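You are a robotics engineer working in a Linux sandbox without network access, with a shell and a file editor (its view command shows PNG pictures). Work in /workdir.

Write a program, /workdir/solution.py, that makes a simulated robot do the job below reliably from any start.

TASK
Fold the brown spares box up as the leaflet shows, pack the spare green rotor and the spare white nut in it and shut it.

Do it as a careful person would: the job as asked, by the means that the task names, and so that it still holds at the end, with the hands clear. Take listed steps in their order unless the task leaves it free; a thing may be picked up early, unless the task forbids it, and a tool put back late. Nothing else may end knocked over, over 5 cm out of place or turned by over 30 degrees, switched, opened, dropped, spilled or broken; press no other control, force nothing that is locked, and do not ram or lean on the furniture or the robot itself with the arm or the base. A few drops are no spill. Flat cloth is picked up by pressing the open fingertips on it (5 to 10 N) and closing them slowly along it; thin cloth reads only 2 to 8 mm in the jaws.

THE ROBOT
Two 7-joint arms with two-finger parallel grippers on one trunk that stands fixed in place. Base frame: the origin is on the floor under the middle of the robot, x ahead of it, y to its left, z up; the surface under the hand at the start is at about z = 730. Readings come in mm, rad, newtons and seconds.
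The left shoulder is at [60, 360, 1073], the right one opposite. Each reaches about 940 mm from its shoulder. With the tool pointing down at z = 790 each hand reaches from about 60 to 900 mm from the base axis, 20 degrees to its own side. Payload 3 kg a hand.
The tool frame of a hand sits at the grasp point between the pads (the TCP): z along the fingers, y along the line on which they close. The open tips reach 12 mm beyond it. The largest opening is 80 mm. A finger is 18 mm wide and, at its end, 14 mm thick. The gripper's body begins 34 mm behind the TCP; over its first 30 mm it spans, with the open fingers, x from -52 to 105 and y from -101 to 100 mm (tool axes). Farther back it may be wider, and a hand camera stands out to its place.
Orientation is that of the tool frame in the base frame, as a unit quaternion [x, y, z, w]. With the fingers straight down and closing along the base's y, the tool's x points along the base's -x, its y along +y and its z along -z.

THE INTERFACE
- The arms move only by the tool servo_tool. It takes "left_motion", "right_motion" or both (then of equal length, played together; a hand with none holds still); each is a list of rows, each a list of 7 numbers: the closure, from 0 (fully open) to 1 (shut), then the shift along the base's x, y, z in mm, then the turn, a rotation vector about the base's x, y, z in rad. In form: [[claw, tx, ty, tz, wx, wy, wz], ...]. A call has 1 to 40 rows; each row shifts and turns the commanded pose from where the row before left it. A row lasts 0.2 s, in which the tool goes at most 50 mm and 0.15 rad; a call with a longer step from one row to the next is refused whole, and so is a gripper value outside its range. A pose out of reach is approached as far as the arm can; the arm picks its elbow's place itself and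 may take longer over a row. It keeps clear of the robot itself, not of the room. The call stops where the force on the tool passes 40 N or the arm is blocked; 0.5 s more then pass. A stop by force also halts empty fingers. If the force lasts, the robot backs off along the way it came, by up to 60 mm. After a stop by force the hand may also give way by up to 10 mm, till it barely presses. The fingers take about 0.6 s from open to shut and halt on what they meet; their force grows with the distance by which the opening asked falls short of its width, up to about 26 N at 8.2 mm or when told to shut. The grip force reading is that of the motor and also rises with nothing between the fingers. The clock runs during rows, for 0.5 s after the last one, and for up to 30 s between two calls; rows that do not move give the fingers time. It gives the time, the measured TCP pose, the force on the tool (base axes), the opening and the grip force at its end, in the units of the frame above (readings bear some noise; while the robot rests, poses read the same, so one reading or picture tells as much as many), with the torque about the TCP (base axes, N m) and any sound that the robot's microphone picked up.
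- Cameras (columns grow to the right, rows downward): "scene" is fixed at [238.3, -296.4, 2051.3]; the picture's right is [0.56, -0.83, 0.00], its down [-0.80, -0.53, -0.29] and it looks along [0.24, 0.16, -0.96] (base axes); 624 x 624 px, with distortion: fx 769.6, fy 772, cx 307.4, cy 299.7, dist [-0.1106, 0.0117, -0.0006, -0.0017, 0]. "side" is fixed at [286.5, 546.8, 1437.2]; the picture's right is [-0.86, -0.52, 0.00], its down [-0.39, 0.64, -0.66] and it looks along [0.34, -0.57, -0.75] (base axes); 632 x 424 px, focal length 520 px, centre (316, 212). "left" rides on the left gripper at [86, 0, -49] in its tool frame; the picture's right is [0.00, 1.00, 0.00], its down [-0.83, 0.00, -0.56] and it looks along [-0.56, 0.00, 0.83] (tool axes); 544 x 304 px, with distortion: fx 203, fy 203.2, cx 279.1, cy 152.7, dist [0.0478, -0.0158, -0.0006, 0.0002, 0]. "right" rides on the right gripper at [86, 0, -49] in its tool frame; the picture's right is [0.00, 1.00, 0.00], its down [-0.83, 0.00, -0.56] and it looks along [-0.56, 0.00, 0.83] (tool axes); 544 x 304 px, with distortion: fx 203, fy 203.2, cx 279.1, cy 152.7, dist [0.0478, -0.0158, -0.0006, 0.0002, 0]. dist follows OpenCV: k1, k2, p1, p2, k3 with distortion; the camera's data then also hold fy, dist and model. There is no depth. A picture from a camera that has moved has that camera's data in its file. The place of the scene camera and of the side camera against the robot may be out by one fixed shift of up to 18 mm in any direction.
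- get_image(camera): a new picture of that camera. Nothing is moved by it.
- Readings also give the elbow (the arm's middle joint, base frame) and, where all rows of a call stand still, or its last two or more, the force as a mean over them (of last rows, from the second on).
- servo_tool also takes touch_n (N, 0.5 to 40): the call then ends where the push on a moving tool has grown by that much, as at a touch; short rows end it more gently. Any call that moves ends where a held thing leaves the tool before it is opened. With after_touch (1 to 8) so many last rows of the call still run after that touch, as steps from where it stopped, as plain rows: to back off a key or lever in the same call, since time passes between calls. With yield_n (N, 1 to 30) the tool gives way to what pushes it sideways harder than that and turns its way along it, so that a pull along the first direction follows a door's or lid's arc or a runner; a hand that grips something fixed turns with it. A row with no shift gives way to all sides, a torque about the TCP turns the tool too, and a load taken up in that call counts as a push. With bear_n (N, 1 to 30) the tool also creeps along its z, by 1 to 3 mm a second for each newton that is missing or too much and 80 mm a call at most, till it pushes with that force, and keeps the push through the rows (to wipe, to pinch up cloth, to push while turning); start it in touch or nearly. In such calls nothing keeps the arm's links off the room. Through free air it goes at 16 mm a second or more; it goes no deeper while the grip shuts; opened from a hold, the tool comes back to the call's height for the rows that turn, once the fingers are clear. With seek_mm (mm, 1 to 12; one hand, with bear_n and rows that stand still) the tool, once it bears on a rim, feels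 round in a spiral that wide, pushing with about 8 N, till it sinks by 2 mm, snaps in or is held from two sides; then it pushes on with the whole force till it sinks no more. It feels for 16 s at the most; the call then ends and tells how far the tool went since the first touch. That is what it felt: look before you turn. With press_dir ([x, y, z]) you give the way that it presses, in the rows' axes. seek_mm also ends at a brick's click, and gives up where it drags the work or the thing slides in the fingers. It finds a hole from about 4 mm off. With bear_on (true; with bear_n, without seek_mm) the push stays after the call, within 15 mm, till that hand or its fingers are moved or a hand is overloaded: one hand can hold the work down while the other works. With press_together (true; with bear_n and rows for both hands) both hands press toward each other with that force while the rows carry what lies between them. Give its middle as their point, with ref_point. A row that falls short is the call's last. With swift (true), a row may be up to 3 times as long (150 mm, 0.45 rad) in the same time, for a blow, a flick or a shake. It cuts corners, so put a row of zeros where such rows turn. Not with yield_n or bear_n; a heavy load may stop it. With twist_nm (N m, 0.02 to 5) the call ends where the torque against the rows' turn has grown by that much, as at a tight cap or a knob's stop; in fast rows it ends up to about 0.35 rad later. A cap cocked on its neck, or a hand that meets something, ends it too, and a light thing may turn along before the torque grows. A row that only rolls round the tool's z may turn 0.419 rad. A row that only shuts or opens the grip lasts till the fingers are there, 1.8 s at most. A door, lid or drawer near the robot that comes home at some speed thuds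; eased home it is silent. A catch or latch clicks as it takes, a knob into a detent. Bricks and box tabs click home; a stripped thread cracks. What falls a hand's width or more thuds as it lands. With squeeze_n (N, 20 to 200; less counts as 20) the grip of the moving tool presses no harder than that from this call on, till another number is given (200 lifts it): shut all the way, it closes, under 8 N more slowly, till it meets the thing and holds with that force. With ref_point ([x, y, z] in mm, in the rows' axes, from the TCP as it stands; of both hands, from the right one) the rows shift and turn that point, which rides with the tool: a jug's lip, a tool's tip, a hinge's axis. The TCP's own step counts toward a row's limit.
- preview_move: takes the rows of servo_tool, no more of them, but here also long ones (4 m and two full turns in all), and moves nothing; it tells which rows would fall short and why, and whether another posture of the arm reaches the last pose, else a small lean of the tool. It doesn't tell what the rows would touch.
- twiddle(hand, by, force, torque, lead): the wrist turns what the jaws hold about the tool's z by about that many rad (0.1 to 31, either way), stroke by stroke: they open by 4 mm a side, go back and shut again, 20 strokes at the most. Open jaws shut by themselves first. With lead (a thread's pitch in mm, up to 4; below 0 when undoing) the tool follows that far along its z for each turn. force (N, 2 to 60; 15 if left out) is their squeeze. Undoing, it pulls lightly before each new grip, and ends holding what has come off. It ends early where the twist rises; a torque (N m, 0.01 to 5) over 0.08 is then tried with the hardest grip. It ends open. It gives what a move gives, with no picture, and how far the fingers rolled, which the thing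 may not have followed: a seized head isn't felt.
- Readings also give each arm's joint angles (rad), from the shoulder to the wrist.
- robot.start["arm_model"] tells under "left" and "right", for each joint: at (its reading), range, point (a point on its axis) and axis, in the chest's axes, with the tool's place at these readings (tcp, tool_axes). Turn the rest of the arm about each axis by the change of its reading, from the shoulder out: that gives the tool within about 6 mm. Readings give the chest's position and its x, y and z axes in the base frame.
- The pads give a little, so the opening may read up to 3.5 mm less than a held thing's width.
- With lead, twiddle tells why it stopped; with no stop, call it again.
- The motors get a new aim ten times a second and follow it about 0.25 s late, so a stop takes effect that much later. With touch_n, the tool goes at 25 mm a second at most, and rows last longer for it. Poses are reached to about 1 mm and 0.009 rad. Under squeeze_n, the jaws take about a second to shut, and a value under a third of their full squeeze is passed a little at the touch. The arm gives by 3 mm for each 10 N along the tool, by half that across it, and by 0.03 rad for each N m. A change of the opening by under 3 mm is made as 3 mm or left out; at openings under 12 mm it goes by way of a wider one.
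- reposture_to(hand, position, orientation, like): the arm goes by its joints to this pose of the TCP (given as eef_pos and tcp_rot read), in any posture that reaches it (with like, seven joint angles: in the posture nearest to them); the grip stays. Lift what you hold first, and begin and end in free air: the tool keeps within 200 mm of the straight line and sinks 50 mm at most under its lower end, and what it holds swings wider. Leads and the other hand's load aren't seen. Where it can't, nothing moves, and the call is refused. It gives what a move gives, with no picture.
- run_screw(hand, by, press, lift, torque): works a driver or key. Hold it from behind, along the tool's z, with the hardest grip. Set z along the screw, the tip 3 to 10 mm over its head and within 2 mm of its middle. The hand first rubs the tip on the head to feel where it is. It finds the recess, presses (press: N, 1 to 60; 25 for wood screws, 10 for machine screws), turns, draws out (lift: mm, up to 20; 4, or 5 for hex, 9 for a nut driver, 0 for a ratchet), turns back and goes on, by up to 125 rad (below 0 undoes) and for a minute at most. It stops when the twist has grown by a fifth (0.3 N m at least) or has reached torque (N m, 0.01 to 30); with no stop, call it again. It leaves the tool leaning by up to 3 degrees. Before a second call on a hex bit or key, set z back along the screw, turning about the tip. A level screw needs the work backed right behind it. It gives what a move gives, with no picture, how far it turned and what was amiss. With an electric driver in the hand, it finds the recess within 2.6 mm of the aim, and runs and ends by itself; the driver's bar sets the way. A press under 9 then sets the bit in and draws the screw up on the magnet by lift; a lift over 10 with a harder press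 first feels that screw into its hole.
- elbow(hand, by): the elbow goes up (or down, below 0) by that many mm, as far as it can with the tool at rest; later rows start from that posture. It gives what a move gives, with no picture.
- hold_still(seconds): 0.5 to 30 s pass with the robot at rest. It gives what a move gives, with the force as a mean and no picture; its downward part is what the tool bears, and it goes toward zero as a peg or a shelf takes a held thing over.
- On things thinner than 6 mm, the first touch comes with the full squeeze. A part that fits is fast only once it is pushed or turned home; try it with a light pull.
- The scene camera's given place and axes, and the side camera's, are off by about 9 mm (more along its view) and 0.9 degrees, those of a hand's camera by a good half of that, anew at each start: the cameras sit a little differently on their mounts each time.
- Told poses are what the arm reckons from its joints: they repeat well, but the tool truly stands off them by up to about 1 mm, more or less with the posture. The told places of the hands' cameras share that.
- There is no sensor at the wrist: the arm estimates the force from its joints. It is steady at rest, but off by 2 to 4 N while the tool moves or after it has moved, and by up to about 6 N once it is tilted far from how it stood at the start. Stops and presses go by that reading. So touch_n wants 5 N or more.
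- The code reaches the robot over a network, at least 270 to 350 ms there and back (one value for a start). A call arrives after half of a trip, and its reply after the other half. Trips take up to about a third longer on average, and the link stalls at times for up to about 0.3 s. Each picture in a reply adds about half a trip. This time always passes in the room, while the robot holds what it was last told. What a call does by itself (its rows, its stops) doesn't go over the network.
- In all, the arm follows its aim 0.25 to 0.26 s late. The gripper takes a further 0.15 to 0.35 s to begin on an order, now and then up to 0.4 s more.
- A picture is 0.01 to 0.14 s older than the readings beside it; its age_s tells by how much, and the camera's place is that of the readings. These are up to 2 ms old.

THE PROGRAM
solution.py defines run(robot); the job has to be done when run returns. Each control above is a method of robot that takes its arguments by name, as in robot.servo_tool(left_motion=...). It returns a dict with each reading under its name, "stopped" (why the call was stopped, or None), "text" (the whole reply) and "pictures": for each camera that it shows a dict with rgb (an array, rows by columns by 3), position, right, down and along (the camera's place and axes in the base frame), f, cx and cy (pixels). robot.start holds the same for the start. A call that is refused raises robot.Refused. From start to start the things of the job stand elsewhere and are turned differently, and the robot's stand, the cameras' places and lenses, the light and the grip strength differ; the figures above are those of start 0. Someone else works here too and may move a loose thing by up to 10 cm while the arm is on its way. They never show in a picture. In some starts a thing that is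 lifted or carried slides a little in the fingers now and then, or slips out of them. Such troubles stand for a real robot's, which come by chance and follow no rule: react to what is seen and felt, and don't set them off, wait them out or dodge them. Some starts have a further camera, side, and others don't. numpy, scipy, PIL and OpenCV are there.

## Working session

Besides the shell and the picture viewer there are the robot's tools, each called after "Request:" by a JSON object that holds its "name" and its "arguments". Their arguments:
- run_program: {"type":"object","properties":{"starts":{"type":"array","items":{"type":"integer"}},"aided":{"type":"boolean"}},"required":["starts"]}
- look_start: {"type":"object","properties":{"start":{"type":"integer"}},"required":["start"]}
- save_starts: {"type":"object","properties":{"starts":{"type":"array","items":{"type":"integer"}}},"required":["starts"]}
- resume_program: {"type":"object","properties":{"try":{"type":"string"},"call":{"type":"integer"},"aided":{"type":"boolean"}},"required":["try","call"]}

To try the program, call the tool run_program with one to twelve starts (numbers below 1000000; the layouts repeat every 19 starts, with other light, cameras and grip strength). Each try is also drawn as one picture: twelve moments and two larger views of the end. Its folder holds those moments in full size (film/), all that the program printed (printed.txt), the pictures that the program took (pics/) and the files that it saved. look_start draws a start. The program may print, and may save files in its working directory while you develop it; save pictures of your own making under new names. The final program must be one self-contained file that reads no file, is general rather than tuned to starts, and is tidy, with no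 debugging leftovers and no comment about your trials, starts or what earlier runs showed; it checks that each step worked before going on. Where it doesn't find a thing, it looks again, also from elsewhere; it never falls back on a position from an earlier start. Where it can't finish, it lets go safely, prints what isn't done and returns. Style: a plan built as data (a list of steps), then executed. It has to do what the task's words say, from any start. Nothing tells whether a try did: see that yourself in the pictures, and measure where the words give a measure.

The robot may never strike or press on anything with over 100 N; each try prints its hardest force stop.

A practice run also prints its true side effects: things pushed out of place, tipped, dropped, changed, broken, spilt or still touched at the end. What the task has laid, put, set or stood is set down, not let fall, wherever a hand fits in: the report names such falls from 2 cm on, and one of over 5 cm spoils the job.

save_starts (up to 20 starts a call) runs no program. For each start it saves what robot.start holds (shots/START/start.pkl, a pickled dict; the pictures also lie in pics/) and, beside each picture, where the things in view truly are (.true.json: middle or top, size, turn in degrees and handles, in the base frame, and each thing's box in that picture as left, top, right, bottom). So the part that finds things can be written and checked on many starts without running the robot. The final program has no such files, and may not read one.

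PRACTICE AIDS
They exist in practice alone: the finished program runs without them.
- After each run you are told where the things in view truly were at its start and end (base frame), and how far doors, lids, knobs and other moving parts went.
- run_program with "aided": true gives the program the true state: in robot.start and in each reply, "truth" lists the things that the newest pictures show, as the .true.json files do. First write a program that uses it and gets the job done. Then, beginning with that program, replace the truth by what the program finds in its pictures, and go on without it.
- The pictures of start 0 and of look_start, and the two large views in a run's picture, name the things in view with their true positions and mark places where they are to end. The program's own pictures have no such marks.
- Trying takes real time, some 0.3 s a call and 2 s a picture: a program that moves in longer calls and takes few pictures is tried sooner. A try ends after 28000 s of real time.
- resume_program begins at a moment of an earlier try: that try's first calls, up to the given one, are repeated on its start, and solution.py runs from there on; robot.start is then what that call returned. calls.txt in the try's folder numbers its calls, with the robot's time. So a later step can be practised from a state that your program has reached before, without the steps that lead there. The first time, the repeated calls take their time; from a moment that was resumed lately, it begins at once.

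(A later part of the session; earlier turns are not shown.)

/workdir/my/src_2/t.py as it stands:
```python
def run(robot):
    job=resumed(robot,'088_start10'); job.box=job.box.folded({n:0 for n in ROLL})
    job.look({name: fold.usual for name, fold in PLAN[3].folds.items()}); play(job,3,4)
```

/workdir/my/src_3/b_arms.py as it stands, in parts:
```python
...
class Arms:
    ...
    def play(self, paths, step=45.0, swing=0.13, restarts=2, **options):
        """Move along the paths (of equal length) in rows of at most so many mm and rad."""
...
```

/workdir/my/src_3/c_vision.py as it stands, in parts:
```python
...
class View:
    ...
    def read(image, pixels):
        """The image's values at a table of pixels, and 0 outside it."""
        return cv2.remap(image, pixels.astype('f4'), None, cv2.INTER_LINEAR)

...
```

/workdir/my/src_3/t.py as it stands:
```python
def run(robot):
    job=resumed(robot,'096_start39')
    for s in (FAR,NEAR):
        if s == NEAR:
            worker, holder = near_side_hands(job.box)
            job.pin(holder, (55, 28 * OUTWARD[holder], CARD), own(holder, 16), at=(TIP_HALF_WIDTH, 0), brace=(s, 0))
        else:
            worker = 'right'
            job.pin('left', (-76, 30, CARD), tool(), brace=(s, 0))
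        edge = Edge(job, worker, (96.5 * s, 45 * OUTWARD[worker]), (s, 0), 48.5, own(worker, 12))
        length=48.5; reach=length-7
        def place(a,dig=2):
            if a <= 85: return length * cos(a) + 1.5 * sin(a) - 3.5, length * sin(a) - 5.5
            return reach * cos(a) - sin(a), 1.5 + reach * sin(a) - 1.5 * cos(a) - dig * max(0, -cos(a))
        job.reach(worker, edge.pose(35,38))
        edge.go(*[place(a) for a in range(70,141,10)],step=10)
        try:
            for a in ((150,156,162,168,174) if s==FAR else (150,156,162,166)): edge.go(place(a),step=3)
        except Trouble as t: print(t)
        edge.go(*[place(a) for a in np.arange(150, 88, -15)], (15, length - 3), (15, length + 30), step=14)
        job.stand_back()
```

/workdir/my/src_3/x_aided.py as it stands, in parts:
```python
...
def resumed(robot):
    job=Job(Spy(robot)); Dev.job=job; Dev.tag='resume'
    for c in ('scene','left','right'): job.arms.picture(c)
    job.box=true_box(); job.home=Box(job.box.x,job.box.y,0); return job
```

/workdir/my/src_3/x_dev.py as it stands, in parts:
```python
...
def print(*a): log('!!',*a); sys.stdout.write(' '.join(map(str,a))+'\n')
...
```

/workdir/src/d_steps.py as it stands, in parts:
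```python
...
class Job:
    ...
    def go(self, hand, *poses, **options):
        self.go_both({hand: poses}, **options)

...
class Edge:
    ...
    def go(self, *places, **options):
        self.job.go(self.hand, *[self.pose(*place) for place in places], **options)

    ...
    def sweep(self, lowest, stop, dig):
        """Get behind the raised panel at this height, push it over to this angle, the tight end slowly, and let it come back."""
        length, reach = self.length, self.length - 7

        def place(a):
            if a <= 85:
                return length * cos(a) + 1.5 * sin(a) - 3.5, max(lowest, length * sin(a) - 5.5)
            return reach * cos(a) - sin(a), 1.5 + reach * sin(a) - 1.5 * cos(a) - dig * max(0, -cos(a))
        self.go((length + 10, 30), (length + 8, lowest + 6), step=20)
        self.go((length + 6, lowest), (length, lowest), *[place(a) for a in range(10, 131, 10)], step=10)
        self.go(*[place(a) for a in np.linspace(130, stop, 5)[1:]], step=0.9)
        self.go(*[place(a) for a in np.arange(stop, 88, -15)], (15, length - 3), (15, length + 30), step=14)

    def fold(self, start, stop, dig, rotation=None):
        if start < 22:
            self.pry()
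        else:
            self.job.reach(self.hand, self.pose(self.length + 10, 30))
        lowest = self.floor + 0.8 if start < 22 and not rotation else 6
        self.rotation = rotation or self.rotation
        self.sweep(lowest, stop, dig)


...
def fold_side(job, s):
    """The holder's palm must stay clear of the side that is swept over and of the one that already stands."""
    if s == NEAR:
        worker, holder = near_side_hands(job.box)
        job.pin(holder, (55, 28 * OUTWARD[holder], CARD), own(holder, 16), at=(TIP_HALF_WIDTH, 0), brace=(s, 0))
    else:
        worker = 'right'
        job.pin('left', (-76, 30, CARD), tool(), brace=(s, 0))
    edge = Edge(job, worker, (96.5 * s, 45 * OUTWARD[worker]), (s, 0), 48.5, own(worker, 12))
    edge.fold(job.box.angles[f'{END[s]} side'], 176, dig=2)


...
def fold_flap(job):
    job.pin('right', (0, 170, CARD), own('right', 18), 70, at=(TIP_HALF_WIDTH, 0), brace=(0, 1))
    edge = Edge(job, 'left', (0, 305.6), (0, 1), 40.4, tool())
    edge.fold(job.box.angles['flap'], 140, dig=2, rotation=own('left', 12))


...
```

```bash
cd /workdir && cat src/c_vision.py src/e_plan.py; cat src/dev.py src/x_dev.py; cat B; grep -n "def sweep" -A 14 my/src_3/d_steps.py
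```

```text
# ----------------------------------------------------------------------------------------------- the eyes

class View:
    """A hand camera's picture. Colours are log ratios against the card's own, so that light and cast drop out."""

    def __init__(self, picture, mount, card_colour=(0, 0)):
        self.picture, self.mount = picture, mount
        self.axes = np.array([picture['right'], picture['down'], picture['along']], float)
        red, self.shade, blue = cv2.split(np.log(cv2.GaussianBlur(picture['rgb'].astype('f4'), (0, 0), 0.8) + 2))
        self.red, self.yellow = (cv2.GaussianBlur(ratio, (0, 0), 1.0) - float(card)
                                 for ratio, card in zip((red - self.shade, self.shade - blue), card_colour))
        rows, columns = np.indices(red.shape)
        fingers = (rows > picture['cy'] + 0.2 * picture['f']) & (abs(columns - picture['cx']) > 0.3 * picture['f'])
        self.clear = (~fingers).astype('f4')
        self.brown = ((self.red > -0.06) & (self.yellow < 0.5)).astype('f4')
        self.card = self.brown * (self.yellow > -0.08) * np.clip(1.3 - (self.red - 0.53 * self.yellow) / 0.07, 0, 1)
        self.evidence = (2 * self.card - 1) * self.clear

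    @property
    def eye(self):
        return self.picture['position'] + self.mount[:3] @ self.axes

    def project(self, points, mount=None):
        mount = self.mount if mount is None else mount
        local = ((points - self.picture['position']) @ self.axes.T - mount[:3]) @ cv2.Rodrigues(np.radians(mount[3:]))[0]
        x, y = (np.clip(local[..., axis] / np.maximum(local[..., 2], 1), -1.5, 1.5) for axis in (0, 1))
        k1, k2, p1, p2, k3 = self.picture.get('dist', np.zeros(5))
        r2 = x * x + y * y
        swell = 1 + r2 * (k1 + r2 * (k2 + r2 * k3))
        x, y = x * swell + 2 * p1 * x * y + p2 * (r2 + 2 * x * x), y * swell + 2 * p2 * x * y + p1 * (r2 + 2 * y * y)
        return np.stack([self.picture['cx'] + self.picture['f'] * x,
                         self.picture['cy'] + self.picture.get('fy', self.picture['f']) * y], -1)

    @staticmethod
    def read(image, pixels):
        """The image's values at a table of pixels, and 0 outside it."""
        return cv2.remap(image, pixels.astype('f4'), None, cv2.INTER_LINEAR)

    def edges(self, box, reach):
        """The box's rim in the picture, with the strength of the picture's edge at each pixel across it."""
        pixels, ahead, outside = (self.project(box.place(RIM.point + step, self.eye)) for step in (0, RIM.along, RIM.out))
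        normals = (ahead - pixels) @ [[0, 1], [-1, 0]]
        lengths = np.linalg.norm(normals, axis=1) + 1e-9
        normals *= (np.sign(np.sum(normals * (outside - pixels), 1)) / lengths)[:, None]
        across = pixels[:, None] + normals[:, None] * np.arange(-reach - 1, reach + 2)[:, None]
        shade, card = self.read(self.shade, across), self.read(self.card, across)
        strength = abs(shade[:, 2:] - shade[:, :-2]) / 0.3 + np.maximum(0, card[:, :-2] - card[:, 2:])
        seen = box.shows(self.eye) * (self.read(self.clear, across).min(1) > 0.99)
        return Edges(pixels, normals, seen * lengths, strength)

    def card_covered(self, box):
        """The pixels of card that the box covers, less those of anything else."""
        covered = np.zeros(self.card.shape, 'u1')
        for panel, spin, shift in zip(PANELS.values(), *box.frames()):
            corners = self.project(np.array(panel.outline) @ spin[:, :2].T + shift)
            cv2.fillPoly(covered, [np.round(8 * corners).astype('i4')], 1, shift=3)
        return float(self.evidence[covered > 0].sum())


Edges = namedtuple('Edges', 'pixels normals weights strength')


def table_grid(xs, ys, z=TABLE_Z):
    return np.stack(np.meshgrid(xs, ys, [z], indexing='ij'), -1)[:, :, 0]


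def card_colour(views):
    """The commonest warm colour in the middle of the table: card is far more even than wood."""
    grid = table_grid(np.arange(420, 660, 4), np.arange(-120, 300, 4))
    red, yellow, clear = np.concatenate(
        [[view.read(image, view.project(grid)).ravel() for image in (view.red, view.yellow, view.clear)] for view in views], 1)
    middles = np.arange(0, 0.6, 0.005)
    counts = np.histogram2d(red, yellow, 2 * [np.append(middles, 0.6) - 0.0025], weights=clear)[0]
    peak = np.unravel_index(cv2.GaussianBlur(counts, (0, 0), 1.5).argmax(), counts.shape)
    return middles[list(peak)]


def match_area(views, box):
    """Shift and turn the box, in ever finer steps, till its panels cover most card and least of all else."""
    evidence = [cv2.GaussianBlur(view.evidence, (0, 0), 2) for view in views]
    for step, count in ((16, 10), (6, 3)):
        steps, best = step * np.arange(-count, count + 1), []
        shifts = table_grid(steps, steps, 0).reshape(-1, 1, 3)
        for yaw in steps / 4:
            points = box.moved(0, 0, yaw).place(RIM.point - 6 * RIM.out)[::3] + shifts
            scores = sum(view.read(image, view.project(points)).sum(1) for view, image in zip(views, evidence))
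            best.append((scores.max(), *shifts[scores.argmax(), 0, :2], yaw))
        box = box.moved(*max(best)[1:])
    for move in 2 * ((3, 0, 0), (0, 3, 0), (0, 0, 0.7)):
        box = max((box.moved(*count * np.array(move)) for count in range(-10, 11)),
                  key=lambda trial: sum(view.card_covered(trial) for view in views))
    return box


def match_edges(views, box, reaches, mounts=()):
    """Draw the box's rim onto the nearest edges; the camera mounts given are corrected along with it."""
    def trial(view, change):
        for index, mount in enumerate(mounts):
            if mount is view.mount:
                return mount + change[3 + 6 * index:9 + 6 * index]
        return view.mount

    def misfit(change):
        moved = box.moved(*change[:3])
        gaps = [weights * np.sum((view.project(moved.place(RIM.point, view.eye), trial(view, change)) - found) * normals, 1)
                for view, (found, normals, weights) in zip(views, matches)]
        priors = [(mount + change[3 + 6 * index:9 + 6 * index]) / MOUNT_SPREAD for index, mount in enumerate(mounts)]
        return np.concatenate([np.arctan(np.concatenate(gaps)), *priors])

    for reach in reaches:
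        matches, offsets = [], np.arange(-reach, reach + 1)
        for view in views:
            pixels, normals, weights, strength = view.edges(box, reach)
            liking = (strength * (1 - 0.5 * (offsets / reach) ** 2) + 1e-6) ** 8
            near = liking * (abs(offsets - offsets[liking.argmax(1), None]) <= 1)
            found = pixels + normals * (near @ offsets / near.sum(1))[:, None]
            matches.append((found, normals, np.sqrt(weights) * np.clip(strength.max(1) - 0.2, 0, 1) * 2 / reach))
        change = least_squares(misfit, np.zeros(3 + 6 * len(mounts)), max_nfev=6).x
        box = box.moved(*change[:3])
        for index, mount in enumerate(mounts):
            mount += change[3 + 6 * index:9 + 6 * index]
    return box


MOUNT_SPREAD = np.array([3, 3, 7, 0.35, 0.35, 0.35])


def support(views, box):
    """How well the box explains the pictures: its rim lies on edges and its panels on card."""
    total = 0
    for view in views:
        edges = view.edges(box, 1)
        total += edges.weights @ (np.minimum((edges.strength * (0.7, 1, 0.7)).max(1), 1) - 0.4) + AREA * view.card_covered(box)
    return total


AREA = 0.015


def match_folds(views, box, names, turns):
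    """Try these turns on each fold in turn; a panel is also turned with the next one kept in its heading."""
    moves = [{name: 1} for name in names] + [{PANELS[name].parent: 1, name: -1} for name in names
                                             if PANELS[name].parent in names and PANELS[name].outward == PANELS[PANELS[name].parent].outward]
    for move in moves:
        trials = [(box.folded({name: box.angles[name] + sign * by for name, sign in move.items()}), abs(by)) for by in turns]
        box = max((trial for trial in trials if all(map(trial[0].possible, move))),
                  key=lambda trial: support(views, trial[0]) - 0.01 * trial[1])[0]
    return box


def fit_box(views, box, expected):
    """Fit the box from its folds as they were and as they should be now, and take the better fit."""
    fits = []
    for guess in (box, box.folded(expected))[:1 + bool(expected)]:
        guess = match_edges(views, match_area(views, guess), (8, 4))
        for turns in (range(-120, 121, 5), range(-24, 25, 4), range(-4, 5)):
            guess = match_edges(views, match_folds(views, guess, expected, turns), (3,))
        fits.append(guess)
    return max(fits, key=lambda fit: support(views, fit))


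def fit_quality(views, box):
    """The share of the rim that lies on an edge, or 0 if little of it is in view."""
    edges = [view.edges(box, 2) for view in views]
    weights, strength = (np.concatenate(part) for part in zip(*[(edge.weights, edge.strength.max(1)) for edge in edges]))
    return weights @ (strength > 0.45) / max(weights.sum(), 60)


def ring(image, radius):
    return np.array([np.roll(image, (round(radius * cos(a)), round(radius * sin(a))), (0, 1)) for a in range(0, 360, 30)])


def rotor_likeness(view, pixels):
    """A dark hole with green all round it."""
    green = view.read(((view.red < -0.15) & (view.yellow > 0.25)).astype('f4'), pixels)
    shade = view.read(view.shade, pixels)
    return cv2.GaussianBlur(ring(green, 10).min(0) * np.clip(np.median(ring(shade, 8), 0) - shade, 0, 1), (0, 0), 1.2) / 0.2


def nut_likeness(view, pixels):
    """A small colourless disc that is lighter than all round it."""
    plain = view.read(((abs(view.red + 0.16) < 0.12) & (view.yellow < -0.1)).astype('f4'), pixels)
    blue, clear = view.read(view.shade - view.yellow, pixels), view.read(view.clear, pixels)
    inner = ring(blue, 8)
    contrast = np.clip(inner.min(0) - ring(blue, 20), 0, 0.7).mean(0)
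    alone = np.clip(5 * (inner.mean(0) - ring(cv2.dilate(blue, np.ones((9, 9))), 25).max(0)), 0, 1)
    return cv2.GaussianBlur(ring(plain, 6).mean(0) * ring(clear, 20).min(0) * np.minimum(contrast, alone), (0, 0), 2) / 0.3


def spot(view, likeness, middle, reach):
    """The likeliest place within so many mm (x, y) of the middle and at its height, if it is likely at all."""
    grid = table_grid(*[np.arange(centre - half - 30, centre + half + 30) for centre, half in zip(middle, reach)], middle[2])
    scores = likeness(view, view.project(grid))[30:-30, 30:-30]
    return grid[30:-30, 30:-30].reshape(-1, 3)[scores.argmax()] if scores.max() > 1 else None


class Eyes:
    """The hand cameras, what has been learnt about their mounts and colours, and a map of what is in the way."""

    CELL, CORNER = 4, np.array([100, -500])

    def __init__(self, arms):
        self.arms = arms
        self.mounts, self.colours, self.depths = {}, {}, None

    def view(self, hand, picture=None):
        return View(picture or self.arms.picture(hand), self.mounts[hand], self.colours[hand])

    def calibrate(self, rounds, guess):
        """The flat blank, seen by each hand from two sides, shows how each camera sits on its mount."""
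        for hand in HANDS:
            self.mounts[hand] = np.zeros(6)
            self.colours[hand] = card_colour([View(pictures[hand], self.mounts[hand]) for pictures in rounds])
        views = [self.view(hand, pictures[hand]) for pictures in rounds for hand in HANDS]
        box = match_edges(views, match_area(views, guess), (10, 6, 4, 2, 2), list(self.mounts.values()))
        self.chart(views)
        return box if min(fit_quality(views[:2], box), fit_quality(views[2:], box)) > GOOD_FIT else None

    def chart(self, views):
        """How deep each place lies in something that is neither table nor card; below 0, how far clear of it."""
        grid = table_grid(*[corner + self.CELL * np.arange(320) for corner in self.CORNER])
        blocked = np.any([view.read(view.clear * (1 - view.brown), view.project(grid)) > 0.5 for view in views], 0)
        blocked = cv2.morphologyEx(blocked.astype('u1'), cv2.MORPH_OPEN, np.ones((3, 3)))
        inside, outside = (cv2.distanceTransform(image, cv2.DIST_L2, 3) for image in (blocked, 1 - blocked))
        self.depths = self.CELL * (inside - outside)

    def crowding(self, room, box):
        """By how many mm a step would be short of room or of reach with the box here; below 0, what it has to spare."""
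        cells = np.clip(np.round((box.to_base(room.points)[:, :2] - self.CORNER) / self.CELL).astype(int), 0, 319)
        return max(self.depths[tuple(cells.T)].max(), room.nearest - box.x, box.x - 612, -35 - box.y, box.y - 120)


GOOD_FIT = 0.65
Room = namedtuple('Room', 'nearest points')


def room(nearest, *patches):
    """How near to the robot a step can be done, and the patches (u from, u to, v from, v to) it needs free."""
    return Room(nearest, np.concatenate([table_grid(np.linspace(*patch[:2], 25), np.linspace(*patch[2:], 25), 0).reshape(-1, 3)
                                         for patch in patches]))


# ----------------------------------------------------------------------------------------------- the plan

Step = namedtuple('Step', 'name action room folds spares clicks', defaults=(None, {}, (), False))
Fold = namedtuple('Fold', 'least usual most')

BLANK = (-138, 150, -191, 346)
SIDE_ROOM = room(428, BLANK, (150, 243, -150, 10))
FRONT_ROOM = room(440, BLANK, (150, 180, -225, -30), (-12, 12, -230, -191), (38, 62, -272, -191))
TRAY_AND_LID = (-125, 135, -95, 380)
BACK_ROOM = room(440, BLANK, (135, 180, 30, 225))
FAR_WING_ROOM = room(490, TRAY_AND_LID, (135, 245, 216, 375))
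NEAR_WING_ROOM = room(522, TRAY_AND_LID)
LID_ROOM = room(490, TRAY_AND_LID)

RAISED, SPLAYED, SQUARE, TUCKABLE = Fold(80, 90, 110), Fold(-70, -38, 30), Fold(78, 90, 105), Fold(52, 72, 125)
HIDDEN = Fold(45, 90, 125)

PLAN = [
    Step('stand the near side up', partial(fold_side, s=NEAR), None,
         {'near side': RAISED, 'near front ear': SPLAYED, 'near back ear': SPLAYED}),
    Step('stand the far side up', partial(fold_side, s=FAR), SIDE_ROOM,
         {'far side': RAISED, 'far front ear': SPLAYED, 'far back ear': SPLAYED}),
    Step('turn the back ears in', partial(turn_ears, where='back'), BACK_ROOM,
         {'near back ear': SQUARE, 'far back ear': SQUARE}),
    Step('turn the front ears in', partial(turn_ears, where='front'), FRONT_ROOM,
         {'near front ear': SQUARE, 'far front ear': SQUARE}),
    Step('roll the front wall over the ears', roll_front_wall, FRONT_ROOM,
         {'front wall': SQUARE, 'wall top': HIDDEN, 'inner wall': HIDDEN, 'near side': SQUARE, 'far side': SQUARE,
          'near front ear': HIDDEN, 'far front ear': HIDDEN}, clicks=True),
    Step('bend the far wing up', partial(fold_wing, s=FAR), FAR_WING_ROOM, {'far wing': SQUARE}),
    Step('bend the near wing up', partial(fold_wing, s=NEAR), NEAR_WING_ROOM, {'near wing': SQUARE}),
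    Step('bend the flap up', fold_flap, LID_ROOM, {'flap': TUCKABLE}),
    Step('raise the back wall', raise_back_wall, LID_ROOM,
         {'back wall': Fold(12, 29, 125), 'lid': Fold(-15, 0, 125)}),
    Step('pack the rotor', partial(pack, spare=ROTOR), spares=[ROTOR]),
    Step('pack the nut', partial(pack, spare=NUT), spares=[NUT]),
    Step('shut the lid', shut_lid, None, {'back wall': Fold(80, 89, 100), 'lid': Fold(82, 92, 105)}),
]
TRIES = 5


def make_room(job, steps):
    """Slide the box if it lies askew or the first of these steps would be cramped; the later ones have a say."""
    def cost(home):
        first, *later = (max(job.eyes.crowding(needed, home), -12) for needed in rooms)
        return first + sum(6 if lack > -3 else 0.1 * lack for lack in later) + 0.01 * np.hypot(home.x - 510, home.y - 20)
    rooms = list({id(step.room): step.room for step in steps if step.room}.values())
    home = min((Box(x, y, 0, job.box.angles) for x in range(420, 615, 5) for y in range(-35, 125, 5)), key=cost)
    bearable = max(0, job.eyes.crowding(rooms[0], home) + 6)
    for _ in range(3):
        if abs(job.box.yaw) < 6 and job.eyes.crowding(rooms[0], job.box) <= bearable:
            return
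        slide(job, home)
        job.look({})


def done(job, step):
    return (all(fold.least <= job.box.angles[name] <= fold.most for name, fold in step.folds.items())
            and all(map(job.packed, step.spares)) and (job.arms.clicks or not step.clicks))


def carry_out(job, steps):
    """Do the first of these steps, and again if the pictures don't show it done."""
    step = steps[0]
    for _ in range(TRIES):
        try:
            if step.room:
                make_room(job, steps)
            step.action(job)
        except Trouble as trouble:
            print(f'While trying to {step.name}: {trouble}')
        job.look({name: fold.usual for name, fold in step.folds.items()})
        if done(job, step):
            return
    raise Trouble(f'could not {step.name}')


def run(robot):
    job, steps = Job(robot), list(PLAN)
    try:
        job.survey()
        while steps:
            carry_out(job, steps)
            steps.pop(0)
        print('The box is folded, packed and shut.')
    except (Trouble, robot.Refused) as trouble:
        if job.box:
            with suppress(Trouble, robot.Refused):
                job.lift_off(CRUISE)
        print(f'Stopped: {trouble}. Not done: {"; ".join(step.name for step in steps)}.')
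# ---- development harness (never part of the final program)
import sys, pickle, traceback
sys.path.insert(0,'/workdir')
import kin, card
SH={'near side':'LS','far side':'RS','near front ear':'LF','far front ear':'RF','near back ear':'LB','far back ear':'RB','front wall':'FW','wall top':'WT','inner wall':'IW','back wall':'BW','lid':'LID','near wing':'LW','far wing':'RW','flap':'FL'}
TN={n:'brown spares box '+n.replace('near','left').replace('far','right').replace(' wing',' lid wing').replace('flap','lid flap') for n in SH}
def I(v): return ','.join(str(int(round(x))) for x in v)
def log(*a):
    with open('log.txt','a') as f: f.write(' '.join(map(str,a))+'\n')
class Dev:
    truth={}; F={}; told={}; job=None; n=0; pics=[]
    arms={h:kin.Arm(pickle.load(open('/workdir/shots/0/start.pkl','rb')),h) for h in HANDS}
def note(r):
    for t in r.get('truth') or []: Dev.truth[t['name']]=t
def true_box():
    b=Dev.truth.get('brown spares box')
    if not b: return None
    yaw=[b['yaw']]
    for n,o in (('near side',90),('far side',-90),('front wall',180),('back wall',0)):
        if TN[n] in Dev.truth:
            a=Dev.truth[TN[n]]['axis']; y=(np.degrees(np.arctan2(a[1],a[0]))-o+180)%360-180
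            if abs(y-b['yaw'])<0.9: yaw.append(y)
    return Box(*b['centre'][:2],float(np.mean(yaw)),{n:Dev.truth[TN[n]]['now'] for n in SH if TN[n] in Dev.truth})
class Spy:
    def __init__(s,robot):
        s.r=robot; s.start={**{k:v for k,v in pickle.load(open('/workdir/shots/0/start.pkl','rb')).items() if k in('arm_model','chest position')},**robot.start}; s.Refused=getattr(robot,'Refused',Exception); note(robot.start)
    def get_image(s,camera):
        r=s.r.get_image(camera=camera); note(r); return r
    def elbow(s,**k):
        r=s.r.elbow(**k); note(r); log('  elbow',k,I(r[k['hand']+'_elbow'])); return r
    def hold_still(s,**k):
        r=s.r.hold_still(**k); note(r); return r
    def reposture_to(s,**k):
        r=s.r.reposture_to(**k); note(r); log('  reposture'); return r
    def servo_tool(s,**k):
        r=s.r.servo_tool(**k); note(r); job=Dev.job
        box=job.box or Box(0,0,0); o=''
        where=[f for f in traceback.extract_stack()[:-1] if f.name not in('go','go_both','play','recover','<listcomp>')][-1]
        for h in HANDS:
            if h+'_motion' not in k:
                F=turn('z',-box.yaw).apply(r[h+'_force'])
                if np.linalg.norm(F-Dev.F.get(h,0))>4: o+=f' ({h[0]} F {I(F)})'; Dev.F[h]=F
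                continue
            Dev.F[h]=turn('z',-box.yaw).apply(r[h+'_force'])
            aim=job.arms.aim[h].position+np.sum(np.array(k[h+'_motion'])[:,1:4],0); p=np.array(r[h+'_eef_pos']); Z=turn('z',-box.yaw); w=r[h+'_gripper_width']
            o+=f" {h[0].upper()} {I(box.from_base(p))} e {I(Z.apply(p-aim))} F {I(Z.apply(r[h+'_force']))}"+(f" w{w:.1f}" if 0.3<w<79 else '')
        extra=[l.replace(' (the readings are from after the stop); the commanded pose is now the measured one','').replace('out of reach, approached as far as the arm can','OOR')[:110] for l in r['text'].split('\n') if not l.startswith(('t:','left_','right_','chest ','left joints allow','stops so far','hardest press','right joints allow'))]
        t=true_box(); a=''
        if t:
            for n,v in t.angles.items():
                if abs(v-Dev.told.get(n,0))>=1.5: Dev.told[n]=v; a+=f' {SH[n]}={v:.0f}'
            d=box.from_base(t.origin)[:2]; b=Dev.truth['brown spares box']; st=f" box={I(d)} y{t.yaw-box.yaw:.0f}"+(f" t{b['tilt']}" if b['tilt'] else '')
            if job.box and (np.abs(d).max()>1.6 or abs(t.yaw-box.yaw)>0.9 or b['tilt']): a+=st
            for h in HANDS:
                c=card.clearance({SH[n]:v for n,v in t.angles.items()},t.from_base(r[h+'_eef_pos']),(turn('z',-t.yaw)*Rotation.from_quat(r[h+'_tcp_rot'])).as_matrix(),r[h+'_gripper_width'],0)
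                a+=''.join(f" {h[0].upper()}:{n}{v:.0f}" for n,v in c.items() if not n.startswith(('tip','fing')))
        g,n=kin.arm_gap(Dev.arms,{h:r[h+'_joint angles'] for h in HANDS})
        if g<28: a+=f' GAP {n}{g:.0f}'
        for h in HANDS:
            if r[h+'_elbow'][1]<-425: a+=f" ELBOW{r[h+'_elbow'][1]:.0f}"
        log(f"[{r['t']:.0f}] {where.name}",o,*extra,'|'+a)
        with open('data.pkl','ab') as f: pickle.dump(({k:v for k,v in r.items() if k not in('pictures','text')},{h+'':job.arms.aim[h].position for h in HANDS},where.name),f)
        return r
def keep(pics,tag,box=None,**more):
    Dev.n+=1; t=true_box()
    pickle.dump(dict(**more,pics=pics,tag=tag,truth=dict(Dev.truth),true=t and (t.x,t.y,t.yaw,t.angles),guess=box and (box.x,box.y,box.yaw,box.angles)),open(f'look{Dev.n:02d}.pkl','wb'))

# ---- dev hooks
_run=run; _init=Job.__init__; _cal=Eyes.calibrate; _fit=fit_box; _carry=carry_out; _spot=spot; _slide=slide
def _i(s,robot): _init(s,robot); Dev.job=s
Job.__init__=_i
def errs(b,names=()):
    t=true_box()
    if b is None: return 'NONE'
    o=f'at {b.x:.0f},{b.y:.0f} y{b.yaw:.1f}'
    if t: o+=f' err {b.x-t.x:.1f},{b.y-t.y:.1f},{b.yaw-t.yaw:.1f}'
    return o+''.join(f' {SH[n]}={b.angles[n]:.0f}'+(f'({t.angles[n]:.0f})' if t else '') for n in names)
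def _c(s,rounds,guess):
    b=_cal(s,rounds,guess); keep([p[h] for p in rounds for h in HANDS],'survey'); log('>> survey',errs(b))
    pickle.dump((s.mounts,s.colours,s.depths),open('eyes.pkl','wb')); return b
Eyes.calibrate=_c
def fit_box(views,box,expected):
    b=_fit(views,box,expected); keep([v.picture for v in views],Dev.tag,box,expected=expected,fit=(b.x,b.y,b.yaw,b.angles))
    log('>>',errs(b,expected),f'q{fit_quality(views,b):.2f} clicks {Dev.job.arms.clicks}'); return b
def spot(view,likeness,middle,reach):
    p=_spot(view,likeness,middle,reach); n='rotor' if likeness is rotor_likeness else 'nut'
    t=Dev.truth.get({'rotor':'spare green rotor','nut':'spare white nut'}[n]); keep([view.picture],'spot '+n,Dev.job.box,middle=middle,reach=reach,found=p)
    log('>> spot',n,None if p is None else I(p[:2]),I(t['centre']) if t else ''); return p
def slide(job,home):
    log(f'== slide to {home.x},{home.y}',[round(float(job.eyes.crowding(r,home))) for r in (SIDE_ROOM,FRONT_ROOM,BACK_ROOM,FAR_WING_ROOM,NEAR_WING_ROOM)]); _slide(job,home)
def carry_out(job,steps):
    Dev.tag=steps[0].name; log('==',Dev.tag); _carry(job,steps)
def print(*a): log('!!',*a); sys.stdout.write(' '.join(map(str,a))+'\n')
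def resumed(robot,tr):
    import glob
    job=Job(Spy(robot)); Dev.tag='resume'
    job.eyes.mounts,job.eyes.colours,job.eyes.depths=pickle.load(open(glob.glob(f'/workdir/runs/{tr}*/eyes.pkl')[0],'rb'))
    pickle.dump((job.eyes.mounts,job.eyes.colours,job.eyes.depths),open('eyes.pkl','wb'))
    for c in ('scene','left','right'): job.arms.picture(c)
    job.box=true_box(); return job
def play(job,first,last=None):
    steps=PLAN[first:]
    try:
        for k in range(len(PLAN[first:last])): carry_out(job,steps[k:])
    except Trouble as t: print('END',t)
def run(robot): _run(Spy(robot))
#!/bin/bash
cd /workdir && python3 build.py a_head b_arms c_vision d_steps e_plan dev x_dev "$@" && python3 -c "import solution"
196:    def sweep(self, lowest, stop, dig):
197-        """Get behind the raised panel at this height, push it over to this angle, and let it come back."""
198-        length, reach = self.length, self.length - 7
199-
200-        def place(a):
201-            if a <= 85:
202-                return length * cos(a) + 1.5 * sin(a) - 3.5, max(lowest, length * sin(a) - 5.5)
203-            return reach * cos(a) - sin(a), 1.5 + reach * sin(a) - 1.5 * cos(a) - dig * max(0, -cos(a))
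204-        self.go((length + 10, 30), (length + 8, lowest + 6), step=20)
205-        self.go((length + 6, lowest), (length, lowest), *[place(a) for a in np.linspace(10, stop, int(stop / 10) + 1)], step=10)
206-        self.go(*[place(a) for a in np.arange(stop, 88, -15)], (15, length - 3), (15, length + 30), step=14)
207-
208-    def fold(self, start, stop, dig, rotation=None):
209-        if start < 22:
210-            self.pry()
```

```bash
cd /workdir && cat my/E; my/E 096 099 101 107; ls runs | tail -20
```

```text
#!/usr/bin/env python3
# my/E prefix...: wing/flap rests before shutting and the end state
import sys,glob,pickle
for p in sys.argv[1:]:
  for d in sorted(glob.glob('/workdir/runs/'+p+'*')):
    try: f=open(d+'/data.pkl','rb')
    except OSError: continue
    T={}; pre=None
    g=lambda *ks:[T.get('brown spares box '+k,{}).get('now') for k in ks]
    while True:
        try: r,aim,w=pickle.load(f)
        except EOFError: break
        for t in r.get('truth') or []: T[t['name']]=t
        if w=='shut_lid' and not pre: pre=g('left lid wing','right lid wing','lid flap')
    if pre: print(d.split('/')[-1],'before LW,RW,FL',pre,'end BW,LID,FL,LW,RW',g('back wall','lid','lid flap','left lid wing','right lid wing'))
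096_start41 before LW,RW,FL [91.4, 91.2, 71.8] end BW,LID,FL,LW,RW [89.2, 93.0, 87.1, 91.4, 91.2]
096_start43 before LW,RW,FL [91.3, 91.0, 72.5] end BW,LID,FL,LW,RW [89.5, 92.7, 87.4, 91.3, 91.0]
099_start38 before LW,RW,FL [91.1, 90.8, 71.7] end BW,LID,FL,LW,RW [89.5, 92.7, 87.4, 91.1, 90.8]
099_start39 before LW,RW,FL [91.4, 91.1, 72.3] end BW,LID,FL,LW,RW [89.4, 92.8, 87.3, 91.4, 91.1]
099_start40 before LW,RW,FL [91.2, 91.1, 72.3] end BW,LID,FL,LW,RW [90.3, 91.8, 88.5, 91.2, 91.1]
099_start42 before LW,RW,FL [91.0, 90.8, 72.4] end BW,LID,FL,LW,RW [89.3, 92.9, 87.2, 91.0, 90.8]
101_start39 before LW,RW,FL [97.3, 97.0, 74.4] end BW,LID,FL,LW,RW [89.9, 92.2, 88.0, 97.3, 96.9]
101_start40 before LW,RW,FL [97.4, 97.4, 72.7] end BW,LID,FL,LW,RW [87.2, 90.3, 88.8, 97.3, 97.4]
101_start42 before LW,RW,FL [97.3, 97.2, 72.5] end BW,LID,FL,LW,RW [87.3, 91.4, 88.0, 97.3, 97.1]
107_start29 before LW,RW,FL [97.1, 97.1, 71.8] end BW,LID,FL,LW,RW [87.2, 90.3, 88.8, 97.1, 97.1]
107_start30 before LW,RW,FL [97.5, 97.4, 71.1] end BW,LID,FL,LW,RW [90.0, 92.0, 88.3, 97.5, 97.4]
107_start31 before LW,RW,FL [97.6, 96.8, 72.4] end BW,LID,FL,LW,RW [87.3, 91.3, 88.1, 97.5, 96.7]
107_start32 before LW,RW,FL [97.2, 97.3, 72.8] end BW,LID,FL,LW,RW [87.2, 90.3, 88.8, 97.1, 97.3]
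107_start33 before LW,RW,FL [97.3, 97.0, 72.0] end BW,LID,FL,LW,RW [89.4, 92.8, 87.3, 97.2, 97.0]
107_start34 before LW,RW,FL [97.8, 97.3, 72.5] end BW,LID,FL,LW,RW [87.2, 90.4, 88.7, 97.8, 97.2]
099_start38
099_start39
099_start40
099_start42
100_start39
101_start38
101_start39
101_start40
101_start42
102_start38
103_start38
104_start38
105_start38
106_start38
107_start29
107_start30
107_start31
107_start32
107_start33
107_start34
```

View /workdir/my/leafs.png

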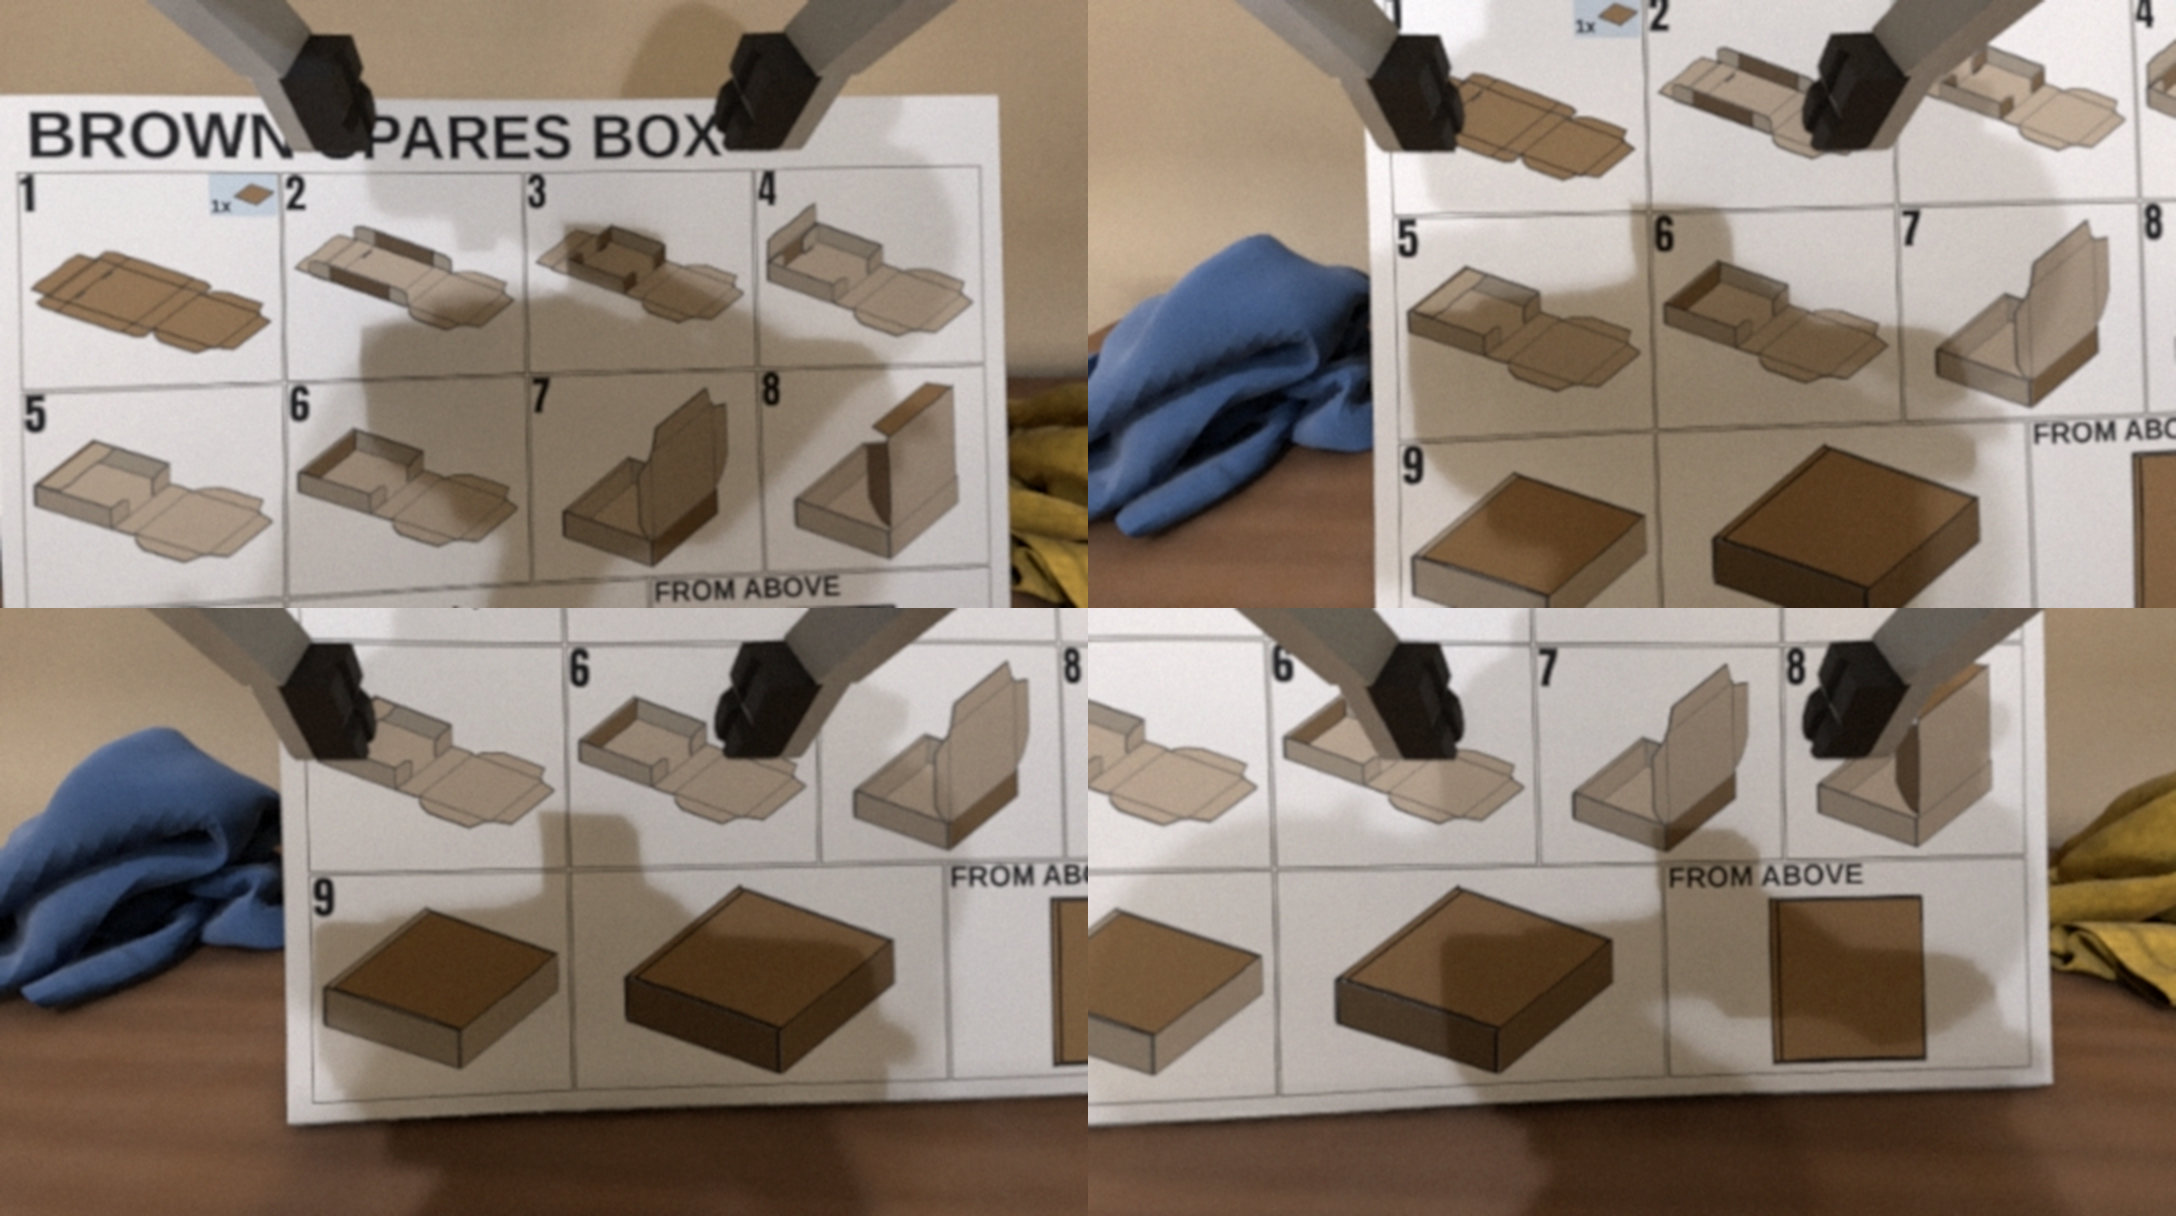

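```bash
cd /workdir && cat > my/E2 <<'EOF'
#!/usr/bin/env python3
# my/E2 prefix...: all true angles at the end
import sys,glob,pickle
N={'LS':'left side','RS':'right side','LB':'left back ear','RB':'right back ear','FW':'front wall','WT':'wall top','IW':'inner wall','BW':'back wall','LID':'lid','FL':'lid flap','LW':'left lid wing','RW':'right lid wing'}
print(' '*12,*[f'{k:>5}' for k in N])
for p in sys.argv[1:]:
  for d in sorted(glob.glob('/workdir/runs/'+p+'*')):
    try: f=open(d+'/data.pkl','rb')
    except OSError: continue
    T={}; pre=None
    g=lambda:' '.join(f"{T.get('brown spares box '+k,{}).get('now',0):5.1f}" for k in N.values())
    while True:
        try: r,aim,w=pickle.load(f)
        except EOFError: break
        for t in r.get('truth') or []: T[t['name']]=t
        if w=='shut_lid' and not pre: pre=g()
    if pre: print(f"{d.split('/')[-1]:12}",g())
EOF
chmod +x my/E2; my/E2 096 099 101 107; my/G 107_start29 "^== shut" 0,40 | cut -c1-170
```

```text
                LS    RS    LB    RB    FW    WT    IW    BW   LID    FL    LW    RW
096_start41   89.4  89.4  89.5  89.7  89.5  81.9  97.2  89.2  93.0  87.1  91.4  91.2
096_start43   89.4  89.4  89.6  89.6  89.4  85.1  94.0  89.5  92.7  87.4  91.3  91.0
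099_start38   89.5  89.5  90.3  90.3  89.4  87.5  91.6  89.5  92.7  87.4  91.1  90.8
099_start39   90.1  89.4  89.6  89.5  89.4  89.8  89.3  89.4  92.8  87.3  91.4  91.1
099_start40   89.4  89.4  89.8  89.8  89.4  89.3  89.8  90.3  91.8  88.5  91.2  91.1
099_start42   89.4  89.4  89.5  89.5  89.4  87.3  91.8  89.3  92.9  87.2  91.0  90.8
101_start39   89.4  89.4  89.6  89.6  89.4  86.2  92.9  89.9  92.2  88.0  97.3  96.9
101_start40   90.2  90.1  89.4  89.4  89.4  89.0  90.2  87.2  90.3  88.8  97.3  97.4
101_start42   89.4  89.4  89.4  89.4  89.4  86.4  92.8  87.3  91.4  88.0  97.3  97.1
107_start29   90.1  89.9  89.4  89.4  89.4  88.0  91.1  87.2  90.3  88.8  97.1  97.1
107_start30   89.4  89.4  91.0  89.6  89.4  88.0  91.2  90.0  92.0  88.3  97.5  97.4
107_start31   90.0  90.0  89.4  89.4  89.4  88.7  90.5  87.3  91.3  88.1  97.5  96.7
107_start32   90.1  90.0  89.4  89.4  89.4  88.0  91.1  87.2  90.3  88.8  97.1  97.3
107_start33   90.0  90.0  89.5  89.5  89.4  87.8  91.3  89.4  92.8  87.3  97.2  97.0
107_start34   89.9  89.9  89.4  89.4  89.4  89.5  89.6  87.2  90.4  88.7  97.8  97.2sed: -e expression #1, char 5: invalid usage of line address 0
```

```bash
cd /workdir && my/G 107_start29 "^== shut" 1,40 | cut -c1-170; echo; my/G 107_start33 "^== shut" 8,40 | cut -c1-170; echo; my/G 099_start38 "^== shut" 8,40 | cut -c1-170
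```

```text
== shut the lid
[805] reach  R -15,-83,73 e 0,0,0 F 1,0,0 w59.8 |
[806] press  R -15,-83,66 e 2,1,8 F -2,3,22 w59.8 |
[809] shut_lid  L 29,284,81 e -1,0,0 F -1,-3,1 w18.4 |
[816] shut_lid  L 30,35,167 e 0,1,1 F 1,0,0 (r F 1,0,21) | BW=90 LID=31 box=0,1 y-0 t1
[818] shut_lid  R -15,-143,83 e 0,0,0 F 2,2,0 w59.8 | LID=27 RB=90 box=-2,-11 y-2
[821] shut_lid  L 30,-15,99 e 0,1,1 F -1,-2,2 | LID=68 box=-3,-18 y-2
[824] shut_lid  (l F -2,-1,6) R -15,-88,80 e 0,-1,0 F 1,-1,-3 w59.8 | FL=129 box=-3,-19 y-3
[825] shut_lid  L 31,-19,89 e 1,2,6 F -3,2,13 R -15,-91,67 e 0,-1,-2 F 2,-3,-5 w59.8 | LID=74 box=-1,-19 y-3
[828] shut_lid  (l F -1,-2,2) R -15,-128,97 e 0,0,0 F 2,2,0 w59.8 | LID=78 FL=95 box=-2,-18 y-3
[830] shut_lid  L 30,-22,62 e 0,1,1 F 0,-2,3 | LID=92 FL=88 box=-2,-18 y-3
[832] shut_lid  L 30,-22,90 e 0,1,0 F -1,-1,-1 | BW=87 LID=90 box=-2,-19 y-3
>> at 522,-17 y-2.0 err 0.6,-0.2,0.3 BW=85(87) LID=92(90) q0.96 clicks 2
!! The box is folded, packed and shut.

[670] shut_lid  R -15,-88,81 e 0,0,0 F -1,-2,0 w58.8 | FL=123 box=-1,-13 y-2
[672] shut_lid  L 31,-19,85 e 1,1,2 F 0,4,5 R -15,-91,68 e 0,-1,-1 F -1,-3,-2 w58.8 | LID=77 FL=125 box=-1,-12 y-1
[674] shut_lid  (l F -1,1,1) R -15,-128,97 e 0,0,0 F -2,0,0 w58.8 | FL=96 box=-1,-12 y-2
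[676] shut_lid  L 30,-21,62 e 0,1,1 F 0,2,1 | LID=93 FL=88 box=-1,-12 y-2
[678] shut_lid  L 30,-22,91 e 0,0,1 F -1,1,-1 | box=-1,-12 y-2
>> at 534,46 y-2.6 err -0.5,-1.2,0.3 BW=93(89) LID=88(93) q0.96 clicks 2
!! The box is folded, packed and shut.

[785] shut_lid  R -15,-87,81 e 0,0,0 F -1,-3,0 w60.9 | FL=128 box=-3,-16 y-1
[786] shut_lid  L 30,-19,87 e 0,1,3 F -2,3,11 R -15,-92,68 e 0,-2,-1 F -2,-3,-2 w60.9 | LID=76 FL=126 box=-3,-15 y-1
[788] shut_lid  (l F 0,1,3) R -15,-128,97 e 0,0,0 F -1,1,-1 w60.9 | LID=78 FL=95 box=-3,-16 y-1
[791] shut_lid  L 29,-22,62 e -1,1,1 F 1,1,6 | LID=93 FL=87 RS=89 box=-3,-16 y-1
[793] shut_lid  L 29,-22,90 e -1,1,0 F -2,-1,2 | box=-3,-16 y-1
>> at 531,8 y-1.9 err 0.5,-0.4,-0.2 BW=93(90) LID=89(93) q0.98 clicks 2
!! The box is folded, packed and shut.
```

```bash
cd /workdir && cp -r src my/src_4 && python3 - <<'EOF'
import re
p='src/d_steps.py'; s=open(p).read()
s=s.replace('''    def sweep(self, lowest, stop, dig):
        """Get behind the raised panel at this height, push it over to this angle, the tight end slowly, and let it come back."""''','''    def sweep(self, lowest, stop, dig, last_step):
        """Get behind the raised panel at this height, push it over to this angle and let it come back."""''')
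s=s.replace('''*[place(a) for a in range(10, 131, 10)], step=10)
        self.go(*[place(a) for a in np.linspace(130, stop, 5)[1:]], step=0.9)''','''*[place(a) for a in np.arange(10, stop - 45, 10)], step=10)
        self.go(*[place(a) for a in np.linspace(stop - 46, stop, 5)[1:]], step=last_step)''')
s=s.replace("def fold(self, start, stop, dig, rotation=None):","def fold(self, start, stop, dig, last_step=10, rotation=None):")
s=s.replace("self.sweep(lowest, stop, dig)","self.sweep(lowest, stop, dig, last_step)")
s=s.replace("176, dig=2)","176, dig=2, last_step=0.9)")
s=s.replace("140, dig=2, rotation","128, dig=2, rotation")
open(p,'w').write(s)
EOF
grep -n "^== \|^>> at" runs/107_start29/log.txt | tail -22; my/G 107_start29 "^== bend the flap" 1,6 | cut -c1-150; cat my/C; cat src/t.py
```

```text
106:== turn the front ears in
119:>> at 465,40 y-0.8 err 0.4,-0.0,0.3 LF=46(46) RF=-41(-40) q0.92 clicks 0
136:>> at 465,40 y-0.7 err 0.5,0.4,0.4 LF=96(88) RF=90(86) q0.87 clicks 0
137:== roll the front wall over the ears
179:>> at 466,34 y-1.1 err -0.0,-0.3,0.0 FW=50(51) WT=59(50) IW=46(48) LS=93(90) RS=90(90) LF=89(88) RF=93(87) q0.92 clicks 0
217:>> at 466,29 y-1.1 err 0.9,-0.4,0.1 FW=87(89) WT=108(89) IW=78(90) LS=92(90) RS=91(90) LF=87(90) RF=87(90) q0.95 clicks 2
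218:== bend the far wing up
219:== slide to 525,5 [38, -8, 23, -9, -3]
229:>> at 524,5 y0.4 err 0.2,-0.8,0.4 q0.96 clicks 2
251:>> at 526,6 y0.9 err 0.7,-0.4,0.2 RW=95(97) q0.95 clicks 2
252:== bend the near wing up
274:>> at 524,4 y0.5 err 1.4,-0.5,0.5 LW=95(97) q0.95 clicks 2
275:== bend the flap up
299:>> at 524,4 y0.5 err 0.9,-0.9,0.5 FL=80(78) q0.96 clicks 2
300:== raise the back wall
315:>> at 522,2 y0.4 err 0.1,-1.0,0.4 BW=30(28) LID=-1(3) q0.94 clicks 2
316:== pack the rotor
333:>> at 522,3 y0.4 err 0.4,-0.2,0.4 q0.95 clicks 2
335:== pack the nut
352:>> at 522,2 y0.4 err 0.4,-0.7,0.4 q0.95 clicks 2
354:== shut the lid
371:>> at 522,-17 y-2.0 err 0.6,-0.2,0.3 BW=85(87) LID=92(90) q0.96 clicks 2
== bend the flap up
[628] reach  R 0,175,26 e 0,0,1 F 1,1,1 w70.0 |
[630] press  R -1,175,17 e 1,0,10 F -3,-3,18 w70.0 |
[631] press  R -1,175,17 e 2,0,12 F -3,-6,24 w70.0 |
[637] reach  L 0,338,21 e 0,0,0 F 0,-1,2 |
[648] pry  L 0,351,36 e 0,6,1 F -2,9,5 | FL=35
#!/bin/bash
# call number of the last call that ended at or before time $1 in try $2
d=$(ls -d /workdir/runs/${2:-*}* | tail -1); awk -v t=$1 '$2<=t+0.6{l=$0} END{print l}' $d/calls.txt
def run(robot):
    job=resumed(robot,'101_start38')
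    job.box=Box(534.5,29,-0.4,job.box.angles)
    job.arms.aim['left']=job.arms.aim['left']._replace(position=job.arms.aim['left'].position-(2,-1,9))
    job.arms.aim['right']=job.arms.aim['right']._replace(position=job.arms.aim['right'].position-(0,-2,1))
    pinched, loose = (tip((ROLL_U, -85.5, 8), tool(180), opening) for opening in (0, 22))
    for squeeze in (1.5, 2.2, 0.8):
        job.go('right', *pause(pinched))
        outside = job.felt('right')[1] - job.arms.opening('right') / 2
        job.press('right', pinched, 27)
        bearing = job.aim('right')._replace(opening=loose.opening)
        job.go('right', *[raised(bearing, bearing.position[2] + rise) for rise in (1, 1.2, 1.4, 1.6)])
        against = astride(outside + 3 * CARD - squeeze, 8, loose.opening)
        job.go('right', loose, against, step=3)
        job.press('right', against, 33)
        job.go('right', against, loose, step=5)
        if job.arms.clicks:
            return
```

```bash
cd /workdir && grep -n -B3 -A1 "^== bend the flap" runs/107_start29/log.txt | cut -c1-120; my/C 624 107_start29; grep -n "get_image" runs/107_start29/calls.txt | awk '$2>615 && $2<630'; cat > src/t.py <<'EOF'
def run(robot):
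    job=resumed(robot,'107_start29')
    play(job,7)
EOF
./B t
```

```text
272-  reposture
273-[621] stand_back  L 0,300,192 e 0,0,0 F -1,-3,0 R 0,-140,191 e 0,0,0 F 1,0,0 | box=-3,-1 y-1
274->> at 524,4 y0.5 err 1.4,-0.5,0.5 LW=95(97) q0.95 clicks 2
275:== bend the flap up
276-  reposture
278 621.9 s get_image
277:277 621.5 s get_image
278:278 621.9 s get_image
```

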